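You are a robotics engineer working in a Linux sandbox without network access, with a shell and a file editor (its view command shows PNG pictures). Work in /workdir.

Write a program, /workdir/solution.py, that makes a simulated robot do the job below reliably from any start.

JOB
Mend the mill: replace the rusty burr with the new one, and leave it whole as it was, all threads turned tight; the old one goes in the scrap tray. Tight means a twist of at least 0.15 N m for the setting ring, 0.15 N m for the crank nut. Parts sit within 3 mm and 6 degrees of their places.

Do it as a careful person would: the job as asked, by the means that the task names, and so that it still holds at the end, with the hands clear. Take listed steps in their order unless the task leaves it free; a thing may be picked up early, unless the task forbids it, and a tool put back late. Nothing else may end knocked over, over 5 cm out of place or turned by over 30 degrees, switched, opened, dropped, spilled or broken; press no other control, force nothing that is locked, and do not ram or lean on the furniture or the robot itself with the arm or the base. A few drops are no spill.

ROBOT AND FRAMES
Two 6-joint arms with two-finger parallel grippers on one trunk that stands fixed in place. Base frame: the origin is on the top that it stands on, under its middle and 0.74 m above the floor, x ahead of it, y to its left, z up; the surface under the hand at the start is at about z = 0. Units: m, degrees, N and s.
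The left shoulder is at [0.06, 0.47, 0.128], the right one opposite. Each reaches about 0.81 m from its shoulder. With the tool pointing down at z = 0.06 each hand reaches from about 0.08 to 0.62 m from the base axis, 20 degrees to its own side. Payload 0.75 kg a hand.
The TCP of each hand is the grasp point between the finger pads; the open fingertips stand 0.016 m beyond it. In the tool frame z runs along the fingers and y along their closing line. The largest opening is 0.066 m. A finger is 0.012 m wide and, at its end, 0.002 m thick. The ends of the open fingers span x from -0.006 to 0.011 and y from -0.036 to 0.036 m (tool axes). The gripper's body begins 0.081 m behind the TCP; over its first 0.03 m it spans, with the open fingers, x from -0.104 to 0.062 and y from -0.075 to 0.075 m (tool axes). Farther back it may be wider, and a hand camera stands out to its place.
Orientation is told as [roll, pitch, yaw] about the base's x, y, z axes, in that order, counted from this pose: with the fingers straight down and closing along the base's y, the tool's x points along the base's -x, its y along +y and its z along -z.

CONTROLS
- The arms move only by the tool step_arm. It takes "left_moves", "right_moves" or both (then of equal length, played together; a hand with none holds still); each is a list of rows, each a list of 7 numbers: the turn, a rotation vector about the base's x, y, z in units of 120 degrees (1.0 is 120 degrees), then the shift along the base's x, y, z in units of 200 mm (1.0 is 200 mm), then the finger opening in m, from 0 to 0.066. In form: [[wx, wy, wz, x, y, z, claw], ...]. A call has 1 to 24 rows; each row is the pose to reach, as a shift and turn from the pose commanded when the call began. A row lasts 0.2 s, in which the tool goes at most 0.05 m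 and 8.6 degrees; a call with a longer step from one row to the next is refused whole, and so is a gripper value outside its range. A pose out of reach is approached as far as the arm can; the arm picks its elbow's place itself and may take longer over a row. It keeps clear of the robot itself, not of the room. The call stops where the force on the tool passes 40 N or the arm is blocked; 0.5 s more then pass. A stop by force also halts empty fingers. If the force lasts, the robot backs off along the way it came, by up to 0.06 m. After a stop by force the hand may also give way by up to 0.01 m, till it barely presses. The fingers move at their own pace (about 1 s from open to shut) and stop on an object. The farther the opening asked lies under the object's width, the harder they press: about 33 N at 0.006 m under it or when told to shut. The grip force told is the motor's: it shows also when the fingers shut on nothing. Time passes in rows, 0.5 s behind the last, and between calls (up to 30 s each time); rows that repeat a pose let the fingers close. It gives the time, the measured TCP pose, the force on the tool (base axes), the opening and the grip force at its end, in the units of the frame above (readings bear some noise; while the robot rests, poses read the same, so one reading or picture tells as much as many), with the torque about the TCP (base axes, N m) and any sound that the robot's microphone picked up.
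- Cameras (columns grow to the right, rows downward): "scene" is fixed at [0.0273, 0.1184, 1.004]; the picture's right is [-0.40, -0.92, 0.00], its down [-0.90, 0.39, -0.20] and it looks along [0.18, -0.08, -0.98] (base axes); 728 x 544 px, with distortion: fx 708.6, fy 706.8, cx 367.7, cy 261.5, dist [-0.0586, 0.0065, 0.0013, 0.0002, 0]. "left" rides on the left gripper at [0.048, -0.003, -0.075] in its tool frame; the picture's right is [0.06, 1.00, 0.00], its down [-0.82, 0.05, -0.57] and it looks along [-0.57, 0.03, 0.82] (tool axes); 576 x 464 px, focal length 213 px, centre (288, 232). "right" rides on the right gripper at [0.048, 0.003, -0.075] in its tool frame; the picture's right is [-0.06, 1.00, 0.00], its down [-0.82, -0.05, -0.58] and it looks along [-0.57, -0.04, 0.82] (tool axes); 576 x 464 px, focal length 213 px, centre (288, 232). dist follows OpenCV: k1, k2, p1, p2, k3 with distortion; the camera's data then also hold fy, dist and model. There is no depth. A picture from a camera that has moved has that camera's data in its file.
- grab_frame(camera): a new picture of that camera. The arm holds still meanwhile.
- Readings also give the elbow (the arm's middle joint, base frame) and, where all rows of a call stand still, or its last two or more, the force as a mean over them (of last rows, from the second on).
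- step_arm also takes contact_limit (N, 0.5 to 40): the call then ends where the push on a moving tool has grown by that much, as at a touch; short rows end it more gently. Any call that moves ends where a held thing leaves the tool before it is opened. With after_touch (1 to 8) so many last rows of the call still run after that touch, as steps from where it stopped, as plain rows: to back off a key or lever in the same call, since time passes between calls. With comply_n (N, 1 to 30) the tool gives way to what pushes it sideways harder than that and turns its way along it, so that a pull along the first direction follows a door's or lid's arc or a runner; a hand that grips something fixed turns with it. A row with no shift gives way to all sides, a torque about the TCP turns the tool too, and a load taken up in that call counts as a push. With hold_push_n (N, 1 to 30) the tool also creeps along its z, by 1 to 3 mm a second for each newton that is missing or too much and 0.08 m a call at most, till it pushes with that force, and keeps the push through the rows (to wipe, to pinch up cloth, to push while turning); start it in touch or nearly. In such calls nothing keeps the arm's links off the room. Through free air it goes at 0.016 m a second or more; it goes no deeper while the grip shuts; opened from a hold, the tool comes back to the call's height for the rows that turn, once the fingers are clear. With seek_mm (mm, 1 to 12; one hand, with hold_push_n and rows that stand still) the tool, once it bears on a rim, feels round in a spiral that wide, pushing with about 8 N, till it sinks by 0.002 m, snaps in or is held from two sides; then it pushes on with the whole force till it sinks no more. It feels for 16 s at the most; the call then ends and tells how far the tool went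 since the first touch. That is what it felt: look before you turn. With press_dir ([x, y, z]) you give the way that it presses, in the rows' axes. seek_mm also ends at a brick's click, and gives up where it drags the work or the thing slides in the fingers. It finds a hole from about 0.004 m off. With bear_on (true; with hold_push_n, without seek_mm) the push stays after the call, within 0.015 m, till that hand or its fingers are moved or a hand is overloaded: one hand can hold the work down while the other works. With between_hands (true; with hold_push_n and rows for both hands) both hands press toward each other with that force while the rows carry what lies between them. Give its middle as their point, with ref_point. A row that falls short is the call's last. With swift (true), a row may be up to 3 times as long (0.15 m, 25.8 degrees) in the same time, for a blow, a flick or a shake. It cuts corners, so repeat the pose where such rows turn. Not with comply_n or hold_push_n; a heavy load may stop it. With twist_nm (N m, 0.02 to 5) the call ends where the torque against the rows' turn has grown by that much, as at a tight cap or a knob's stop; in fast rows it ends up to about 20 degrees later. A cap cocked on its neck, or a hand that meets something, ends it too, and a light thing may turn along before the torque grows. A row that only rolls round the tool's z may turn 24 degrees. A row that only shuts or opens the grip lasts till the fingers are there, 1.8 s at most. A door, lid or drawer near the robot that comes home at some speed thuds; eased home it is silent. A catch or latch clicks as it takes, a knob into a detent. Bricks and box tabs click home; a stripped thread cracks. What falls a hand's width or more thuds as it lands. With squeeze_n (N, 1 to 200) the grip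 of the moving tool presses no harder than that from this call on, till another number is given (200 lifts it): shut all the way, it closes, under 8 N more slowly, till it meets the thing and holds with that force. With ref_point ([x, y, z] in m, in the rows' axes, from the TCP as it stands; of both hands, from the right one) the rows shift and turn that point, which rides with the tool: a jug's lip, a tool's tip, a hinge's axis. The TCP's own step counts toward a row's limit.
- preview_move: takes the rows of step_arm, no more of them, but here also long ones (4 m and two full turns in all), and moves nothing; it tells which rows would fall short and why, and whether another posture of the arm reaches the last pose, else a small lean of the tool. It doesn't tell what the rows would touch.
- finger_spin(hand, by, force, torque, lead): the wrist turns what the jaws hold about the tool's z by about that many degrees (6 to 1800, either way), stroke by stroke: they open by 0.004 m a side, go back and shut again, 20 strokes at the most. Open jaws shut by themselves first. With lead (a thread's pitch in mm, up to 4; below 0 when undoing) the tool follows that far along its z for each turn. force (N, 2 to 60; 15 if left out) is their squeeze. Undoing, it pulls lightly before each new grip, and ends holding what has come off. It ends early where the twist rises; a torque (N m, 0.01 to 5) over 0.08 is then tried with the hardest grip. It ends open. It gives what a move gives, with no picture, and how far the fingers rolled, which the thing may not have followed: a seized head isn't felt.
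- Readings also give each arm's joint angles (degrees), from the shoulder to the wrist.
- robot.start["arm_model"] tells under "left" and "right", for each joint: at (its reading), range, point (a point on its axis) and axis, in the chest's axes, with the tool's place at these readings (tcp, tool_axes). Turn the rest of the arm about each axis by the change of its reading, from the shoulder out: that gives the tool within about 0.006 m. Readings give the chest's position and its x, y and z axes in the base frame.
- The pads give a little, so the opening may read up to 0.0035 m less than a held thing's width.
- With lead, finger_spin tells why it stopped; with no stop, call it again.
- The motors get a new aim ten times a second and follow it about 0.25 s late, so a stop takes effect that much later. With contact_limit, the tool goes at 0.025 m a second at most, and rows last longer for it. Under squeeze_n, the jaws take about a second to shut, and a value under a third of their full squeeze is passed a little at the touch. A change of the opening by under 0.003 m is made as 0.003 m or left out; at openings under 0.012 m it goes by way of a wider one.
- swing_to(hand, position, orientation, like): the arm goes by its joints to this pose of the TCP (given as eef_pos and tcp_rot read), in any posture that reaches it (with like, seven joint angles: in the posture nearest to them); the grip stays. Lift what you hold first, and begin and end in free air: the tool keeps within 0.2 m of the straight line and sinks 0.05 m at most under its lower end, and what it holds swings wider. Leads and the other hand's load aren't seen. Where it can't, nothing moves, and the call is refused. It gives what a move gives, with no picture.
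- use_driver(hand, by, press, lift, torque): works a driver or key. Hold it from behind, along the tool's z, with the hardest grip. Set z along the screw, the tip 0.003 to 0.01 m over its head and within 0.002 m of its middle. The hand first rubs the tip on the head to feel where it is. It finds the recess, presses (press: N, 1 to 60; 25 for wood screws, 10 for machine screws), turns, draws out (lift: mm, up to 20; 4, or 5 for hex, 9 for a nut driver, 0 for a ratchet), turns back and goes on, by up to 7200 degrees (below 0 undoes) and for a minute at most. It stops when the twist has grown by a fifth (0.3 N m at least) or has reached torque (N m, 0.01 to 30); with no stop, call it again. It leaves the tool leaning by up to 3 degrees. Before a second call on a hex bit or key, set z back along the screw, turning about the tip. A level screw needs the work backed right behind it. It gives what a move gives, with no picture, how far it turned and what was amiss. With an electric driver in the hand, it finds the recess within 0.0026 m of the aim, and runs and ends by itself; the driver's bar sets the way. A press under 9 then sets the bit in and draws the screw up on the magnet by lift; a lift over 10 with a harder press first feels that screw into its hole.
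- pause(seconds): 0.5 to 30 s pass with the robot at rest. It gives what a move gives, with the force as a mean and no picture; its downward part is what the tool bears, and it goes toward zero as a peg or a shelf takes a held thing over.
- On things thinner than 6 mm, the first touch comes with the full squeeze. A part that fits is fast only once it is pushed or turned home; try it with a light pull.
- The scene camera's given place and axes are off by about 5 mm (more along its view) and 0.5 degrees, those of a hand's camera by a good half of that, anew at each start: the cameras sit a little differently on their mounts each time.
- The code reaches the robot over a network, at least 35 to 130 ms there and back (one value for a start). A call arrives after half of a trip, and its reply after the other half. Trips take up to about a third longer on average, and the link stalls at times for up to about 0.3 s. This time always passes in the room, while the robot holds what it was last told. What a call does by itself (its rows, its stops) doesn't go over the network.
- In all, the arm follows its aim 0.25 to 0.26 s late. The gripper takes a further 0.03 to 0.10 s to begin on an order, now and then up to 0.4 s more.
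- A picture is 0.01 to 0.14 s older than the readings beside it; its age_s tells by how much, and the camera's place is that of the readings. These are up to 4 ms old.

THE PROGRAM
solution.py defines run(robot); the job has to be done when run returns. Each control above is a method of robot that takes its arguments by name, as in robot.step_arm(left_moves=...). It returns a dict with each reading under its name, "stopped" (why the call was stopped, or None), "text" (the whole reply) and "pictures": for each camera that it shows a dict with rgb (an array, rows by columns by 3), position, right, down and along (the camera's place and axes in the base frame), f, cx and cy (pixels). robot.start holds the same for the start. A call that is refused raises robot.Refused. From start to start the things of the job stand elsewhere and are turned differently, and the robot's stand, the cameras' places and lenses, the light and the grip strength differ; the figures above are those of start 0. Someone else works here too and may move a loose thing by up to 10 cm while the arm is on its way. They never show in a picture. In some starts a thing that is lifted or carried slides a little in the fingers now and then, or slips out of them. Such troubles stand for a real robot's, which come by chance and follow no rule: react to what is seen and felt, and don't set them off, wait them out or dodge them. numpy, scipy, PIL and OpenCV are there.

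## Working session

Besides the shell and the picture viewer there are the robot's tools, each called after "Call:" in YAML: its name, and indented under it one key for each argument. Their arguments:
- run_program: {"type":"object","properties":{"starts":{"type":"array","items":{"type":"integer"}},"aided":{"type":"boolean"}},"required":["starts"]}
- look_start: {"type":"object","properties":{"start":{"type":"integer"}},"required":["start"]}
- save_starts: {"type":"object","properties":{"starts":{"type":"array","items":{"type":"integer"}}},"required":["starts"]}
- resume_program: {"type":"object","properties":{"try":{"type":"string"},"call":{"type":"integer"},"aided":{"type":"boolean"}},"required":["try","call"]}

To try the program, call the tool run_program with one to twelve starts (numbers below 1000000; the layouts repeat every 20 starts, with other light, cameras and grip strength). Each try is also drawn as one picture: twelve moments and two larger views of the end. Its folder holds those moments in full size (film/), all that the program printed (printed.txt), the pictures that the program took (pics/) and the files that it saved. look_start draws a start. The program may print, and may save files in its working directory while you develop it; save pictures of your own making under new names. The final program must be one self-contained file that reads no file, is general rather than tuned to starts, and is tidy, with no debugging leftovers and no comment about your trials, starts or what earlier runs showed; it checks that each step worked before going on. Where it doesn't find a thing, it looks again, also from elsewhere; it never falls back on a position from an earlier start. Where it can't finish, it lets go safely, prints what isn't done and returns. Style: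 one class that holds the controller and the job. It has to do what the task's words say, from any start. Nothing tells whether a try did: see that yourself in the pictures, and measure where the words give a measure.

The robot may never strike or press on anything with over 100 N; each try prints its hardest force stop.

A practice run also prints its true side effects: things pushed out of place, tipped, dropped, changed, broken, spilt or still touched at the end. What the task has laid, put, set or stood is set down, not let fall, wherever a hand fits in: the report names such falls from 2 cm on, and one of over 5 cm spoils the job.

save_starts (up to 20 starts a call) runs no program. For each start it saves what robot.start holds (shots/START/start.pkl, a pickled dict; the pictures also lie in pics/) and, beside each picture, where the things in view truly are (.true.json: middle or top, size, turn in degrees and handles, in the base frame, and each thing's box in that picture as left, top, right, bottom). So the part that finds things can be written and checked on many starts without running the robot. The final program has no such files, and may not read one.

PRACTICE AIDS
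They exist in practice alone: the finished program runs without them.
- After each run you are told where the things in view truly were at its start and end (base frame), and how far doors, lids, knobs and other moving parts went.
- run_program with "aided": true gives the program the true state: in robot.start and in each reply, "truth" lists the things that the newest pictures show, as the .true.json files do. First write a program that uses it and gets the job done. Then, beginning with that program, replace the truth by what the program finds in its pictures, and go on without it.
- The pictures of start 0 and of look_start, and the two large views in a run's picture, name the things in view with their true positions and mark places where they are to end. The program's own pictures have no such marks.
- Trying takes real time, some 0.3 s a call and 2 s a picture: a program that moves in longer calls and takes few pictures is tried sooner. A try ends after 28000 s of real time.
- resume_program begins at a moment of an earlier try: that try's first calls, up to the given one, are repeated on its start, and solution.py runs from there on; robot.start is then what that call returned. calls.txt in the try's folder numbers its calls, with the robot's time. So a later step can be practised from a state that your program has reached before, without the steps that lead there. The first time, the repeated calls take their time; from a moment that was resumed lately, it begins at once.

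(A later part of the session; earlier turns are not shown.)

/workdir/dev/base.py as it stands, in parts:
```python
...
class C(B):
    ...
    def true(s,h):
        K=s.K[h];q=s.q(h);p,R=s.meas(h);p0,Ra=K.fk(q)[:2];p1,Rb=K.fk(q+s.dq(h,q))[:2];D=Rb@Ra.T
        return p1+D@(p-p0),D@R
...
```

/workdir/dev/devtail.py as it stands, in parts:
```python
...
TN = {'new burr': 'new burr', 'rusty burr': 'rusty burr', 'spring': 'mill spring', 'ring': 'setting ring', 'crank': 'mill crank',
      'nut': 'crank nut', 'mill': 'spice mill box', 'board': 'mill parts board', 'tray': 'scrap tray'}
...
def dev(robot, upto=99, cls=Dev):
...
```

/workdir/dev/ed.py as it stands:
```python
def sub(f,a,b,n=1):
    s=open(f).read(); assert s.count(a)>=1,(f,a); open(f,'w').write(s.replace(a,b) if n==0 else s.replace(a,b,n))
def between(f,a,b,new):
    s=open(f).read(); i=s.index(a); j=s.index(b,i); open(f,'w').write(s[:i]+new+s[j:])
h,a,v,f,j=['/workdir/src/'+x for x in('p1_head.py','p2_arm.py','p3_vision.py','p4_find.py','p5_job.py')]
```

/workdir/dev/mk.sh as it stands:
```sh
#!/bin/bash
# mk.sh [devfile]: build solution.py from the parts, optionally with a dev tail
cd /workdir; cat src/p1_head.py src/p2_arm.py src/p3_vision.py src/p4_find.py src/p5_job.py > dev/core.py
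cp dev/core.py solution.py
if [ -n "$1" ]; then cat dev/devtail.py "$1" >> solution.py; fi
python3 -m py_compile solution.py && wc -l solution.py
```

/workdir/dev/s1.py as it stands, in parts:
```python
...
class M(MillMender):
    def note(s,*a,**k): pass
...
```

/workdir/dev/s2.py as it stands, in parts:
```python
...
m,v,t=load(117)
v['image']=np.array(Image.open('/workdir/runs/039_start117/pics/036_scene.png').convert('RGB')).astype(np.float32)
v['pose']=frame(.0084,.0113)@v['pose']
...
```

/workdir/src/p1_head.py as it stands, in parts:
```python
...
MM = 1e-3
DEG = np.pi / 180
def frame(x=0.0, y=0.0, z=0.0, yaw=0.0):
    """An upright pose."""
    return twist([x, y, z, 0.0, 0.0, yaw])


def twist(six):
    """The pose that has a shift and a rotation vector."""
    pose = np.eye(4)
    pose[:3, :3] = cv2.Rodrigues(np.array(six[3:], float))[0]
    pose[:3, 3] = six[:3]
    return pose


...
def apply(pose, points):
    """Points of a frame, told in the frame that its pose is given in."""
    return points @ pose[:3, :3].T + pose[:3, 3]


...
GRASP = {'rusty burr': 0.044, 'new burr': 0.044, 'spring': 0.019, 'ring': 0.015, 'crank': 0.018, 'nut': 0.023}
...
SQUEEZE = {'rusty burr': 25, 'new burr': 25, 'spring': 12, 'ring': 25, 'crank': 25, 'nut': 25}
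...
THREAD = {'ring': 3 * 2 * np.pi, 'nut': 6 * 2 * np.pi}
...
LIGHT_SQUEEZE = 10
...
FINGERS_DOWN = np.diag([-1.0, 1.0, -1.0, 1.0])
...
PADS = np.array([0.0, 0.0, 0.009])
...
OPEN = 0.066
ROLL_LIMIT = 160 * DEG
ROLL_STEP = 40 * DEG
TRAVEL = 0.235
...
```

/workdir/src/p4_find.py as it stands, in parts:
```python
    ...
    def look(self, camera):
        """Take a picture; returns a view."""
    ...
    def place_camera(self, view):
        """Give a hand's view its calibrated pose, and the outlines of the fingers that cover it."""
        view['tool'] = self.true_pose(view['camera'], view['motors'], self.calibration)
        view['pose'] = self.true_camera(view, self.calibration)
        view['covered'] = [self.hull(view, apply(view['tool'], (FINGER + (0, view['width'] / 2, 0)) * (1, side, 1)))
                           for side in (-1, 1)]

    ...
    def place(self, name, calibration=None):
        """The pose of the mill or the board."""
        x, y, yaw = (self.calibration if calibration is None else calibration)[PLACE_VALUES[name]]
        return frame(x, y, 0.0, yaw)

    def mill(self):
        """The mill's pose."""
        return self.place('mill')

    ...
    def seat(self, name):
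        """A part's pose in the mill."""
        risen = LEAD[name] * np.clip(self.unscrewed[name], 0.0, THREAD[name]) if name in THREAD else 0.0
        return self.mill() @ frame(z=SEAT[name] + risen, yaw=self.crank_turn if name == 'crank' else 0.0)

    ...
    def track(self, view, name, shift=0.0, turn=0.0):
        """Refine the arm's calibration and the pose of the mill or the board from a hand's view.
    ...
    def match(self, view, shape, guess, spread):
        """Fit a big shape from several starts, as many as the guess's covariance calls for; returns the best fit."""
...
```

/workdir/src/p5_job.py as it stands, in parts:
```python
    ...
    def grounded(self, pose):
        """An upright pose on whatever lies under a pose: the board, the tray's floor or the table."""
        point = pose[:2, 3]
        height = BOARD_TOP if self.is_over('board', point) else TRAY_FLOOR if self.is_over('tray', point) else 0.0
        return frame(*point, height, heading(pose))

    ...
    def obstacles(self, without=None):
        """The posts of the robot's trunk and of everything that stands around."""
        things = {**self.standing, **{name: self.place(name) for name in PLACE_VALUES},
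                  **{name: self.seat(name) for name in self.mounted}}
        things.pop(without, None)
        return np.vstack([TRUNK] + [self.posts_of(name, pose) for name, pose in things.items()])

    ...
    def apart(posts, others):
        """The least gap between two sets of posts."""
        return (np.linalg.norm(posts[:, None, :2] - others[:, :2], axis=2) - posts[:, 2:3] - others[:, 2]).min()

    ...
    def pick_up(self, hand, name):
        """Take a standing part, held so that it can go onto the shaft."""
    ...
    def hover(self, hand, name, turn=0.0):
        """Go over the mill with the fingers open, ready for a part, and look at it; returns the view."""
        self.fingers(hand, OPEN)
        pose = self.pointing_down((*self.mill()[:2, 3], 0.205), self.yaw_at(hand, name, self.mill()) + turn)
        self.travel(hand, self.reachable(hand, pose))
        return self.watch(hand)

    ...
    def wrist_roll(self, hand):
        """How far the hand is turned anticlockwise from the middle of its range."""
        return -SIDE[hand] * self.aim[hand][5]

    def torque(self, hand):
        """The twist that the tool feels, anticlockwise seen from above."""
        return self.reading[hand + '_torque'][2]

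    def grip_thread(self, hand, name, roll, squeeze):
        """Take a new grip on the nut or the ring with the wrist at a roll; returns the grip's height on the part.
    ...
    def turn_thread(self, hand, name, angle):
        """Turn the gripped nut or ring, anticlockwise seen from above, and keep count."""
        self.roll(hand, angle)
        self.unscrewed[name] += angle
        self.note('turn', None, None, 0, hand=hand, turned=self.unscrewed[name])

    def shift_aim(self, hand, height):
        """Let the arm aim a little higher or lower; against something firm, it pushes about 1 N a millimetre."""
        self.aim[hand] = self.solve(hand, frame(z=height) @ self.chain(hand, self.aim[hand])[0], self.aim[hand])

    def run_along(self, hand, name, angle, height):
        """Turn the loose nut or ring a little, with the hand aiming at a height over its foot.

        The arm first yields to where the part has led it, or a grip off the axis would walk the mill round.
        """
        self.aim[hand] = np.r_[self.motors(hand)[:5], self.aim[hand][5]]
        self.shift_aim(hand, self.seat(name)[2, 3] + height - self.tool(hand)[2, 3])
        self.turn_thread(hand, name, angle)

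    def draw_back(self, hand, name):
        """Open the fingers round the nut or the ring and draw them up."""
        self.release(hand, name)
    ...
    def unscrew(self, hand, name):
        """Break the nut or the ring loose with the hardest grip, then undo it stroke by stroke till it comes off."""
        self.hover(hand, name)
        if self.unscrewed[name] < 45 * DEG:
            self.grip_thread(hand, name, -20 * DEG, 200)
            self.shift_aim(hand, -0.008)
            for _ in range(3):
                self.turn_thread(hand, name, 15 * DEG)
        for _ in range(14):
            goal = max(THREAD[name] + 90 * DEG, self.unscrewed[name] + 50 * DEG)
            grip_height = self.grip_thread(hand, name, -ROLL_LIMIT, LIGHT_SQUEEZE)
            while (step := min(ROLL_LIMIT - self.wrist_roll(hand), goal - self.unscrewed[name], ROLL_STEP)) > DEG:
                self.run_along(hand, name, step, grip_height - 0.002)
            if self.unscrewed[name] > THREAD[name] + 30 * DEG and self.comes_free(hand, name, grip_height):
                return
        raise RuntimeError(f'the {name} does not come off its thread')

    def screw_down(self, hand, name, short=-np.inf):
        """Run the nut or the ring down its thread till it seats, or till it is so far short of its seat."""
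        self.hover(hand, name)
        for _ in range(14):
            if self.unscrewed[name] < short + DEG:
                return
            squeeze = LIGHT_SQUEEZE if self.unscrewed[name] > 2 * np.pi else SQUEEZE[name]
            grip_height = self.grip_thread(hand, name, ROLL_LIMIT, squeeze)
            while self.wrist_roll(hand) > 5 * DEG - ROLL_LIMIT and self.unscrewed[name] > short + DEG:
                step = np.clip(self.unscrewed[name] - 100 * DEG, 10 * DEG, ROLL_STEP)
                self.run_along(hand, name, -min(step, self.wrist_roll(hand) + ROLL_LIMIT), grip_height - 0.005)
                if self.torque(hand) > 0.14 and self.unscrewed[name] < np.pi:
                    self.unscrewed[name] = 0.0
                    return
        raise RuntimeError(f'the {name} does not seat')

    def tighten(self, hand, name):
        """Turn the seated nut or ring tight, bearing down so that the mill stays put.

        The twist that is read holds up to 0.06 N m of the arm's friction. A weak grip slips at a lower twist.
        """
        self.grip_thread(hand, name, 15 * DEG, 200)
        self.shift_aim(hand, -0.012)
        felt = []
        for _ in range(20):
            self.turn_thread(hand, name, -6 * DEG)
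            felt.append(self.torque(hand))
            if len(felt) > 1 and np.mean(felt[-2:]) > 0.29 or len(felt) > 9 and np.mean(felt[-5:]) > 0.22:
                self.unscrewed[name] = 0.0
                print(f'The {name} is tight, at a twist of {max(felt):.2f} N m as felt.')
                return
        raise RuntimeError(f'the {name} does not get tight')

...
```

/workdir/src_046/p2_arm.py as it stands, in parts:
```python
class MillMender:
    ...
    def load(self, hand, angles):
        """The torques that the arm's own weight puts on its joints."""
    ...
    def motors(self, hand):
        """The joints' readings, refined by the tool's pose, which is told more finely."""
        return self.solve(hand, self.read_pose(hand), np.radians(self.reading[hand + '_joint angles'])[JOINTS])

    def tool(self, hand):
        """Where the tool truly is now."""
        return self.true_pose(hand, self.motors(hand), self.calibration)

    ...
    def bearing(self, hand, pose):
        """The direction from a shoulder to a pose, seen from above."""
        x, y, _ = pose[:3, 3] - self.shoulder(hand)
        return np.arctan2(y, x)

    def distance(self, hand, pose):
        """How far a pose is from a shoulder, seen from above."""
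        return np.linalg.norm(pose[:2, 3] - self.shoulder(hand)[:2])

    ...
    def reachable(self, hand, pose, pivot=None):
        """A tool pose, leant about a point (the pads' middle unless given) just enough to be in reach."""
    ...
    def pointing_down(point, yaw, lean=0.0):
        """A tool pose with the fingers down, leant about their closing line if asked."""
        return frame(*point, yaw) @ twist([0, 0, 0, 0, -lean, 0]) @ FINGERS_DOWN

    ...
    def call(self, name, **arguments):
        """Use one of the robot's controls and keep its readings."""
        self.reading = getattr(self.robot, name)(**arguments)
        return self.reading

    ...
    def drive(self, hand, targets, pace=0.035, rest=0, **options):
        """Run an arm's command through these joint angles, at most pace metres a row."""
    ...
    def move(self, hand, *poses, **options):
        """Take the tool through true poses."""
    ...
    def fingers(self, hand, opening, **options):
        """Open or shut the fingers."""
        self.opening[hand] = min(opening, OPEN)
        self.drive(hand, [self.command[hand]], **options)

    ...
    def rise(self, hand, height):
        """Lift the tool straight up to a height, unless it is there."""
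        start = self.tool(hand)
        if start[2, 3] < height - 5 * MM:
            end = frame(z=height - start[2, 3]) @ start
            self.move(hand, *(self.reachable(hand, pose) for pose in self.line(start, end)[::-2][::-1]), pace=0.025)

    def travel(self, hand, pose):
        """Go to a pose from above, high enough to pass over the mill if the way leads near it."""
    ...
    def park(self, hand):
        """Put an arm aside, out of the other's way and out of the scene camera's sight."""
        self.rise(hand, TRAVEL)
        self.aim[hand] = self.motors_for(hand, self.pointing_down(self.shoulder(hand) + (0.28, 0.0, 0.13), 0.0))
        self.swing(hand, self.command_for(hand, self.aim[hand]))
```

View /workdir/dev/v1.png

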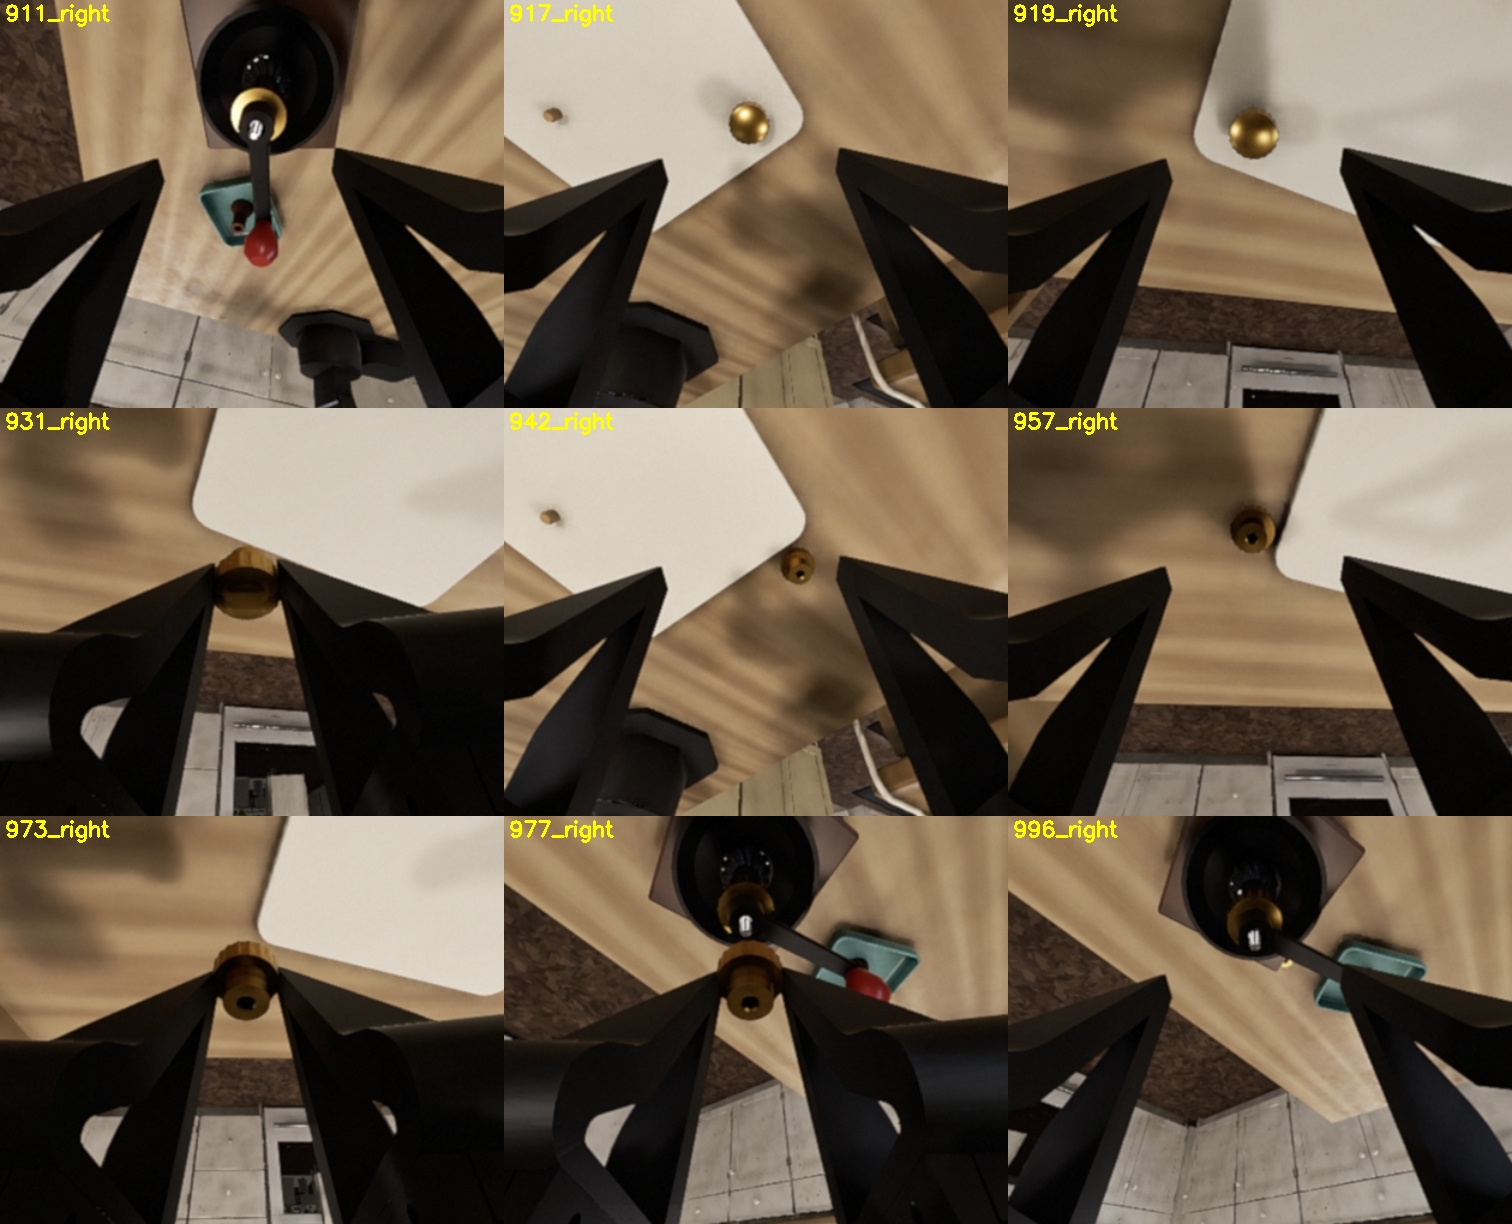

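```bash
cd /workdir; cp -r src src_047; cp solution.py solution_047.py; for s in 205 208; do echo == $s; ls runs/047_start$s/pics/*scene.png | sed 's/.*\///' | sort -n | tr '\n' ' '; echo;  ls runs/047_start$s/pics/*.png | sed 's/.*\///;s/_right.png//;s/_left.png/L/;s/_scene.png/S/' | sort -n | tr '\n' ' '; done
```

```text
== 205
000_scene.png 003_scene.png 036_scene.png 419_scene.png 540_scene.png 
000 000L 000S 003S 007 010 012 015 017 020 022 024 027 029 032 036S 042 045 051 058 074 100 123 146 170 193 213 227 231 236 250 256 260 271 276 290 295 301 316 339 357 368 393 406 412 419S 424 426 431 437 451 455 471 475L 477L 479L 481L 484L 486L 488L 490L 495L 503L 521L 525L 540S 544 546 557 561 596 603 605 614 618 641 647 649 658 662 687 692 698 718 728 747 770 794 813 815 830 834 857 864 866 879 883 898 903 910 933 950 971 989 1007 1025 1045 1057 1062 1068 1092 1107 == 208
000_scene.png 003_scene.png 036_scene.png 523_scene.png 732_scene.png 796_scene.png 
000 000L 000S 003S 007 010 012 015 017 020 022 024 027 029 032 036S 042 045 051 058 073 094 114 137 157 179 200 220 223 229 242 247 253 262 267 279 285 291 310 329 348 370 386 393 397 410 416 420 435 439 455 459L 462L 464L 466L 468L 470L 472L 474L 479L 488L 504L 508L 523S 527 529 535 539 567 573 575 590 594 616 622 624 637 641 663 668 675 693 717 732S 737 743 778 796S 801 807 820 836 838 847 851 874 881 883 893 897 912 917 923 944 961 979 998 1016 1034 1054 1068 1074 1080 1100 1115 
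```

View /workdir/runs/047_start208/film.png

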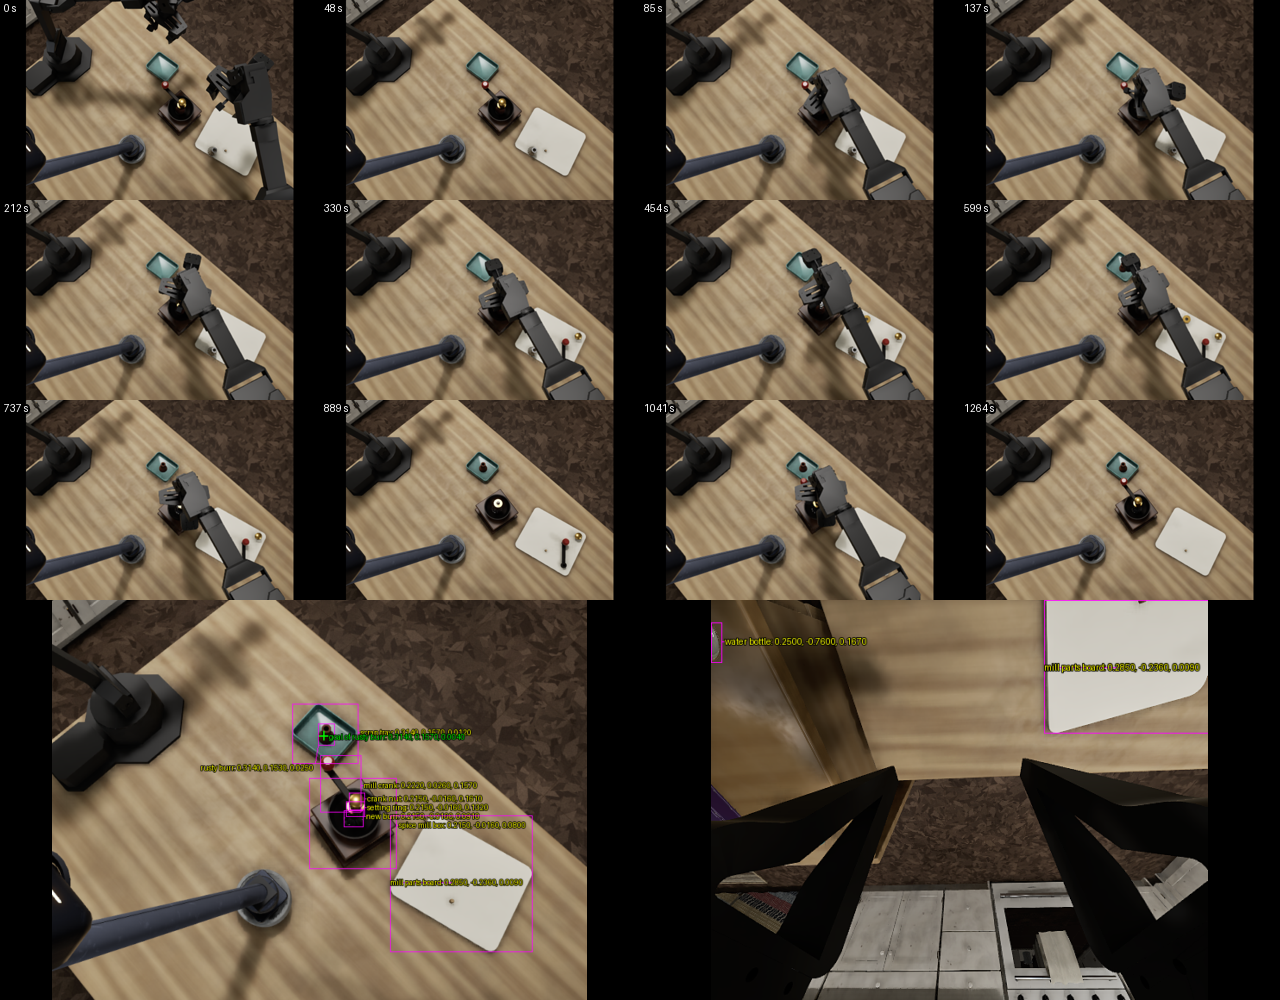

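```bash
cd /workdir; python3 - <<'E'
import pickle,json,glob
s=pickle.load(open('shots/0/start.pkl','rb'))
print(s['arm_model']['right']['range'])
print(json.load(open(glob.glob('shots/0/pics/*scene.true.json')[0])) if glob.glob('shots/0/pics/*scene.true.json') else glob.glob('shots/0/*'))
E
grep -H CHECKPOINT runs/046_*/log.txt | awk '{print $1,$2,$NF}' | sed 's/runs.046_start//;s/.log.txt://' | awk '{a[$1]=a[$1]" "$3":"$2} END{for(k in a)print k,a[k]}' | sort; cat dev/t2.py | head -40; cat dev/ed.py; cat dev/lg.sh
```

```text
[[-175.0, 175.0], [-104.0, 70.0], [0.0, 0.0], [2.0, 178.0], [-175.0, 175.0], [-105.0, 126.0], [-175.0, 175.0]]
{'time_s': 0.0, 'things': [{'name': 'spice mill box', 'centre': [0.21, 0.0, 0.08], 'size': [0.12, 0.12, 0.16], 'yaw': 63.0, 'tilt': 0, 'foot_top_z': [0.0, 0.16], 'box': [347, 201, 437, 297]}, {'name': 'new burr', 'centre': [0.321, -0.212, 0.029], 'size': [0.035, 0.035, 0.042], 'yaw': 34.0, 'tilt': 0, 'foot_top_z': [0.008, 0.05], 'box': [479, 113, 503, 142]}, {'name': 'mill crank', 'centre': [0.23, 0.037, 0.157], 'size': [0.104, 0.024, 0.04], 'yaw': 63.0, 'tilt': 0, 'foot_top_z': [0.137, 0.177], 'box': [319, 210, 401, 238]}, {'name': 'setting ring', 'centre': [0.21, 0.0, 0.132], 'size': [0.03, 0.03, 0.01], 'yaw': 63.0, 'tilt': 0, 'foot_top_z': [0.127, 0.137], 'box': [383, 224, 407, 244]}, {'name': 'crank nut', 'centre': [0.21, 0.0, 0.161], 'size': [0.024, 0.024, 0.023], 'yaw': 63.0, 'tilt': 0, 'foot_top_z': [0.149, 0.172], 'box': [386, 215, 407, 237]}, {'name': 'rusty burr', 'centre': [0.21, 0.0, 0.091], 'size': [0.035, 0.035, 0.042], 'yaw': 63.0, 'tilt': 0, 'foot_top_z': [0.07, 0.112], 'box': [381, 236, 406, 256]}, {'name': 'scrap tray', 'top': [0.291, 0.189, 0.004], 'size': [0.104, 0.084], 'yaw': 97.0}, {'name': 'scrap tray', 'centre':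 [0.291, 0.189, 0.012], 'size': [0.11, 0.09, 0.024], 'yaw': 97.0, 'tilt': 0, 'foot_top_z': [0.0, 0.024], 'box': [200, 209, 294, 297]}, {'name': 'mill parts board', 'centre': [0.308, -0.257, 0.009], 'size': [0.22, 0.18, 0.017], 'yaw': 90.0, 'tilt': 0, 'foot_top_z': [0.0, 0.017], 'box': [433, 80, 609, 206]}]}
102  0:38 1:251 2:293 3:445 4:495 5:561 6:612 7:660 8:711 9:837 10:883 11:956
1021149  12:1335.7
1021157  13:1345.4
103  0:61 1:233 2:265 3:377 4:419 5:487 6:547 7:591 8:654 9:755 10:798 11:835
1031050  12:1308.5
1031058  13:1319.2
107  0:38 1:208 2:249 3:372 4:418 5:482 6:535 7:578 8:616 9:720 10:762 11:797
1071007  12:1257.6
1071015  13:1267.8
110  0:38 1:222 2:260 3:375 4:421 5:491 6:542 7:590 8:676 9:804 10:852 11:896
1101113  12:1444.1
1101121  13:1454.8
112  0:39 1:240 2:277 3:404 4:446 5:513 6:566 7:610 8:656 9:770 10:811 11:853
1121055  12:1246.2
1121063  13:1256.1
117  0:39 1:221 2:262 3:377 4:424 5:491 6:546 7:597 8:644 9:740 10:785 11:848
1171040  12:1267.9
1171048  13:1276.7
122  0:49 1:254 2:299 3:440 4:485 5:555 6:612 7:664 8:707 9:841 10:924 11:983
1221193  12:1402.9
1221201  13:1412.5
124  0:38 1:208 2:243 3:364 4:403 5:467 6:519 7:569 8:611 9:729 10:771 11:807 12:996
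1241004  13:1202.1
130  0:38 1:229 2:269 3:395 4:436 5:503 6:558 7:602 8:653 9:761 10:807 11:846
1301061  12:1324.8
1301069  13:1335.0
138  0:38 1:207 2:246 3:389 4:432 5:498 6:549 7:604 8:652 9:756 10:818 11:863
1381064  12:1293.2
1381072  13:1304.2
170  0:38 1:242 2:283 3:406 4:447 5:516 6:569 7:622 8:674 9:809 10:869 11:907
1701132  12:1369.1
1701140  13:1379.5
197  0:39 1:217 2:251 3:362 4:407 5:477 6:532 7:582 8:631 9:746 10:791 11:852
1971072  12:1308.0
1971080  13:1317.2


def run(robot):
    dev(robot, 3)
def sub(f,a,b,n=1):
    s=open(f).read(); assert s.count(a)>=1,(f,a); open(f,'w').write(s.replace(a,b) if n==0 else s.replace(a,b,n))
def between(f,a,b,new):
    s=open(f).read(); i=s.index(a); j=s.index(b,i); open(f,'w').write(s[:i]+new+s[j:])
h,a,v,f,j=['/workdir/src/'+x for x in('p1_head.py','p2_arm.py','p3_vision.py','p4_find.py','p5_job.py')]
#!/bin/bash
# lg.sh RUN from to [grep -v pattern]
awk -v a=$2 -v b=$3 '/=====/{s=$4} s>=a && s<=b' /workdir/runs/$1/log.txt | grep -vE "${4:-XXXX}" | sed -E 's/  +/ /g; s/\[ /[/g; s/ T0//; s/surprise/S/; s/tool-mill/tm/' | cut -c1-${W:-190}
```

```bash
cd /workdir; python3 - <<'E'
import re,glob,numpy as np
# ring and nut strokes in run 046: sinking, width change and run-out per stroke
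for st,name in ((9,'ring down'),(3,'ring up'),(12,'nut down'),(1,'nut up')):
    rows=[]
    for f in sorted(glob.glob('runs/046_*/log.txt')):
        seg=open(f).read().split(f'===== {st} ')[1].split('CHECKPOINT')[0]
        for part in seg.split(' grip tool-mill')[1:]:
            g=re.match(r' \[(.*?)\].*?w (\S+) g (\S+) goal (\S+)',part)
            p0=np.array(g.group(1).replace('-',' -').split(),float); w0=float(g.group(2)); 
            T=re.findall(r'turn tool-mill \[(.*?)\].*?w (\S+) ',part)
            if not T or float(g.group(3))>15: continue
            P=np.array([t[0].replace('-',' -').split() for t in T],float); W=np.array([float(t[1]) for t in T])
            rows.append((f[14:17],p0[2]-float(g.group(4)),P[:,2].min()-float(g.group(4)),np.hypot(*(P[:,:2]-p0[:2]).T).max(),(W.min()-w0)*1e3,W.min()*1e3))
    A=np.array([r[1:] for r in rows]); print(name,len(A),'start dz, min dz, runout, dw, w'); print(np.percentile(A,[0,5,25,50,75,95,100],axis=0).round(1).T)
    for r in sorted(rows,key=lambda r:-r[3])[:5]: print('   ',r[0],np.round(r[1:],1))
E
```

```text
ring down 36 start dz, min dz, runout, dw, w
[[-2.7 -1.9 -0.7 -0.1  0.5  2.   2.4]
 [-8.  -6.3 -5.6 -4.3 -3.  -2.  -0.4]
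 [ 0.4  0.6  1.2  1.4  2.   5.2 10.5]
 [-2.2 -1.  -0.7 -0.5  0.   0.   0.4]
 [27.6 28.9 29.  29.2 29.6 30.  30. ]]
    124 [-2.7 -8.  10.5 -2.2 27.6]
    112 [ 0.5 -4.8  6.5 -0.7 29.2]
    112 [-1.8 -6.2  4.7 -0.7 29.2]
    197 [ 0.2 -3.   3.9 -0.7 29.2]
    117 [-0.2 -5.6  3.1 -0.6 29.3]
ring up 48 start dz, min dz, runout, dw, w
[[-3.4 -2.5 -0.7  0.1  0.8  1.7  2.2]
 [-4.9 -2.8 -0.8 -0.   0.6  1.3  2.2]
 [ 0.3  0.4  0.7  1.2  1.8  3.3  3.8]
 [-0.8 -0.7 -0.2  0.   0.   0.   0. ]
 [28.9 29.  29.1 29.3 29.9 30.  30. ]]
    112 [ 0.6  0.6  3.8  0.  29.9]
    102 [-0.3 -0.9  3.5 -0.8 29. ]
    103 [-2.6 -2.5  3.4  0.  29.3]
    110 [ 0.4 -0.4  3.1 -0.3 29.7]
    138 [ 0.4  0.5  3.  -0.3 29.1]
nut down 72 start dz, min dz, runout, dw, w
[[-3.8 -2.3 -0.8  0.1  0.8  1.6  2.4]
 [-8.5 -6.2 -3.6 -2.6 -1.8 -0.9  0. ]
 [ 0.2  0.4  0.7  1.   1.6  2.8  4.6]
 [-1.6 -0.4 -0.1  0.   0.   0.   0.3]
 [21.8 23.3 23.4 23.5 23.5 23.6 23.7]]
    110 [ 0.9 -3.8  4.6  0.  23.5]
    130 [ 1.1 -3.1  4.1  0.  23.5]
    110 [-1.9 -6.2  3.   0.  23.5]
    124 [ 1.  -1.4  2.8 -0.2 23.4]
    103 [ 0.1 -1.9  2.7  0.  23.4]
nut up 85 start dz, min dz, runout, dw, w
[[-2.8 -1.8 -0.6  0.2  1.1  2.   2.9]
 [-3.5 -2.  -1.  -0.2  0.7  1.7  2.4]
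 [ 0.2  0.3  0.5  0.9  1.7  2.2  3. ]
 [-0.2 -0.2  0.   0.   0.   0.   0.2]
 [23.2 23.4 23.4 23.5 23.5 23.6 23.8]]
    112 [ 1.8  1.5  3.  -0.2 23.5]
    112 [-0.5 -0.6  2.7  0.  23.7]
    122 [ 0.9  0.5  2.6  0.  23.5]
    102 [ 0.1 -0.3  2.3 -0.1 23.4]
    130 [-0.1 -1.4  2.2  0.  23.5]
```

```bash
cd /workdir; python3 - <<'E'
exec(open('/workdir/dev/ed.py').read())
sub(j,'''        The arm first yields to where the part has led it, or a grip off the axis would walk the mill round.
        """
        self.aim[hand] = np.r_[self.motors(hand)[:5], self.aim[hand][5]]
        self.shift_aim(hand, self.seat(name)[2, 3] + height - self.tool(hand)[2, 3])
        self.turn_thread(hand, name, angle)
''','''        The arm first yields to where the part has led it, or a grip off the axis would walk the mill round.
        Tells whether the pads are still on the shaft's axis.
        """
        self.aim[hand] = np.r_[self.motors(hand)[:5], self.aim[hand][5]]
        self.shift_aim(hand, self.seat(name)[2, 3] + height - self.tool(hand)[2, 3])
        self.turn_thread(hand, name, angle)
        return np.linalg.norm(apply(self.tool(hand), PADS)[:2] - self.mill()[:2, 3]) < 0.004
''')
sub(j,'''                self.run_along(hand, name, step, grip_height - 0.002)
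''','''                if not self.run_along(hand, name, step, grip_height - 0.002):
                    break
''')
between(j,'    def screw_down(','    def tighten(','''    def screw_down(self, hand, name, short=-np.inf):
        """Run the nut or the ring down its thread till it seats, or till it is so far short of its seat.

        The hand bears down to start the thread and to seat it; in between, that would only slide the light grip.
        """
        self.hover(hand, name)
        for _ in range(14):
            if self.unscrewed[name] < short + DEG:
                return
            starting, seating = self.unscrewed[name] > THREAD[name] - np.pi, self.unscrewed[name] < 2 * np.pi
            grip_height = self.grip_thread(hand, name, ROLL_LIMIT, SQUEEZE[name] if seating else LIGHT_SQUEEZE)
            height = grip_height - (0.005 if seating or starting else 0.002)
            while self.wrist_roll(hand) > 5 * DEG - ROLL_LIMIT and self.unscrewed[name] > short + DEG:
                step = np.clip(self.unscrewed[name] - 100 * DEG, 10 * DEG, ROLL_STEP)
                centred = self.run_along(hand, name, -min(step, self.wrist_roll(hand) + ROLL_LIMIT),
                                         max(height, GRASP[name] - 0.005))
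                if self.torque(hand) > 0.14 and self.unscrewed[name] < np.pi:
                    self.unscrewed[name] = 0.0
                    return
                if not centred:
                    break
        raise RuntimeError(f'the {name} does not seat')

''')
E
cat > dev/t3.py <<'E'


def run(robot):
    m = dev(robot, 5)
    rng = np.random.default_rng(int(robot.start['right_eef_pos'][0] * 1e5) % 1000)
    hand = 'right'
    m.park(hand); m.note('backdrop', m.look('scene'), None, 0)
    for name in ('nut', 'spring', 'new burr', 'ring', 'crank'):
        try:
            m.pick_up(hand, name)
            posts = m.obstacles()
            for _ in range(300):
                p = m.place('board')[:2, 3] + rng.uniform(-0.13, 0.13, 2) + (-0.02, 0.02)
                own = np.array([[*p, 0.01, 0]])
                if m.apart(own, posts[posts[:, 3] > 0.02]) > 0.06 and 0.25 < m.distance(hand, frame(*p)) < 0.45 and p[0] < m.place('board')[0, 3] + 0.05: break
            natural = rng.random() < 0.45
            yaw = m.bearing(hand, frame(*p)) + rng.uniform(-1.5, 1.5)
            z = rng.uniform(0.12, 0.22) if natural else 0.075
            m.travel(hand, m.pointing_down((*p, 0.22 if natural else 0.13), yaw))
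            goal = m.pointing_down((*p, z), yaw, 0 if natural else rng.uniform(40, 55) * DEG)
            if name == 'crank' and not natural: goal = frame(*p, 0.09, yaw) @ twist([0, 0, 0, rng.choice([-45, 45]) * DEG, 0, 0]) @ FINGERS_DOWN
            m.move(hand, m.reachable(hand, goal), rest=1)
            m.held[hand] = None; m.fingers(hand, OPEN); m.call('pause', seconds=3)
            m.move(hand, m.reachable(hand, m.pointing_down((*p, 0.2), yaw)))
            m.park(hand); v = m.look('scene')
            t = next((x for x in v['truth'] if x['name'] == TN[name]), None)
            m.P('DROP', name, 'natural' if natural else 'tilted', 'z %.2f' % z, np.round(p, 3).tolist(), t)
            m.note('drop ' + name, v, None, 0)
            if t is None or t['centre'][2] < -0.01: continue
            c = frame(*t['centre'][:2]); b = m.bearing(hand, c) + rng.uniform(-0.7, 0.7)
            high = np.linalg.norm((c - m.mill())[:2, 3]) < 0.17
            views = []
            for zz, y in ((0.21 if high else 0.11, b - np.copysign(150 * DEG, b - m.bearing(hand, c))), (0.08 if np.linalg.norm((c - m.mill())[:2, 3]) > 0.11 else 0.2, b)):
                m.travel(hand, m.reachable(hand, m.pointing_down((*c[:2, 3], zz), y))); m.drive(hand, [m.command[hand]])
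                views.append(m.look(hand)); m.track(views[-1], 'board', 2 * MM, DEG)
            m.place_camera(views[0])
            m.note('close ' + name, views[1], None, 0, views=views)
            m.standing[name] = m.grounded(c) @ frame(-0.042 * (name == 'crank'))
        except Exception:
            traceback.print_exc(file=sys.stdout)
            m.held[hand] = None; m.fingers(hand, OPEN); m.rise(hand, TRAVEL)
    pickle.dump(m.notes, open('notes.pkl', 'wb'))
E
dev/mk.sh dev/t3.py
```

```text
1686 solution.py
```

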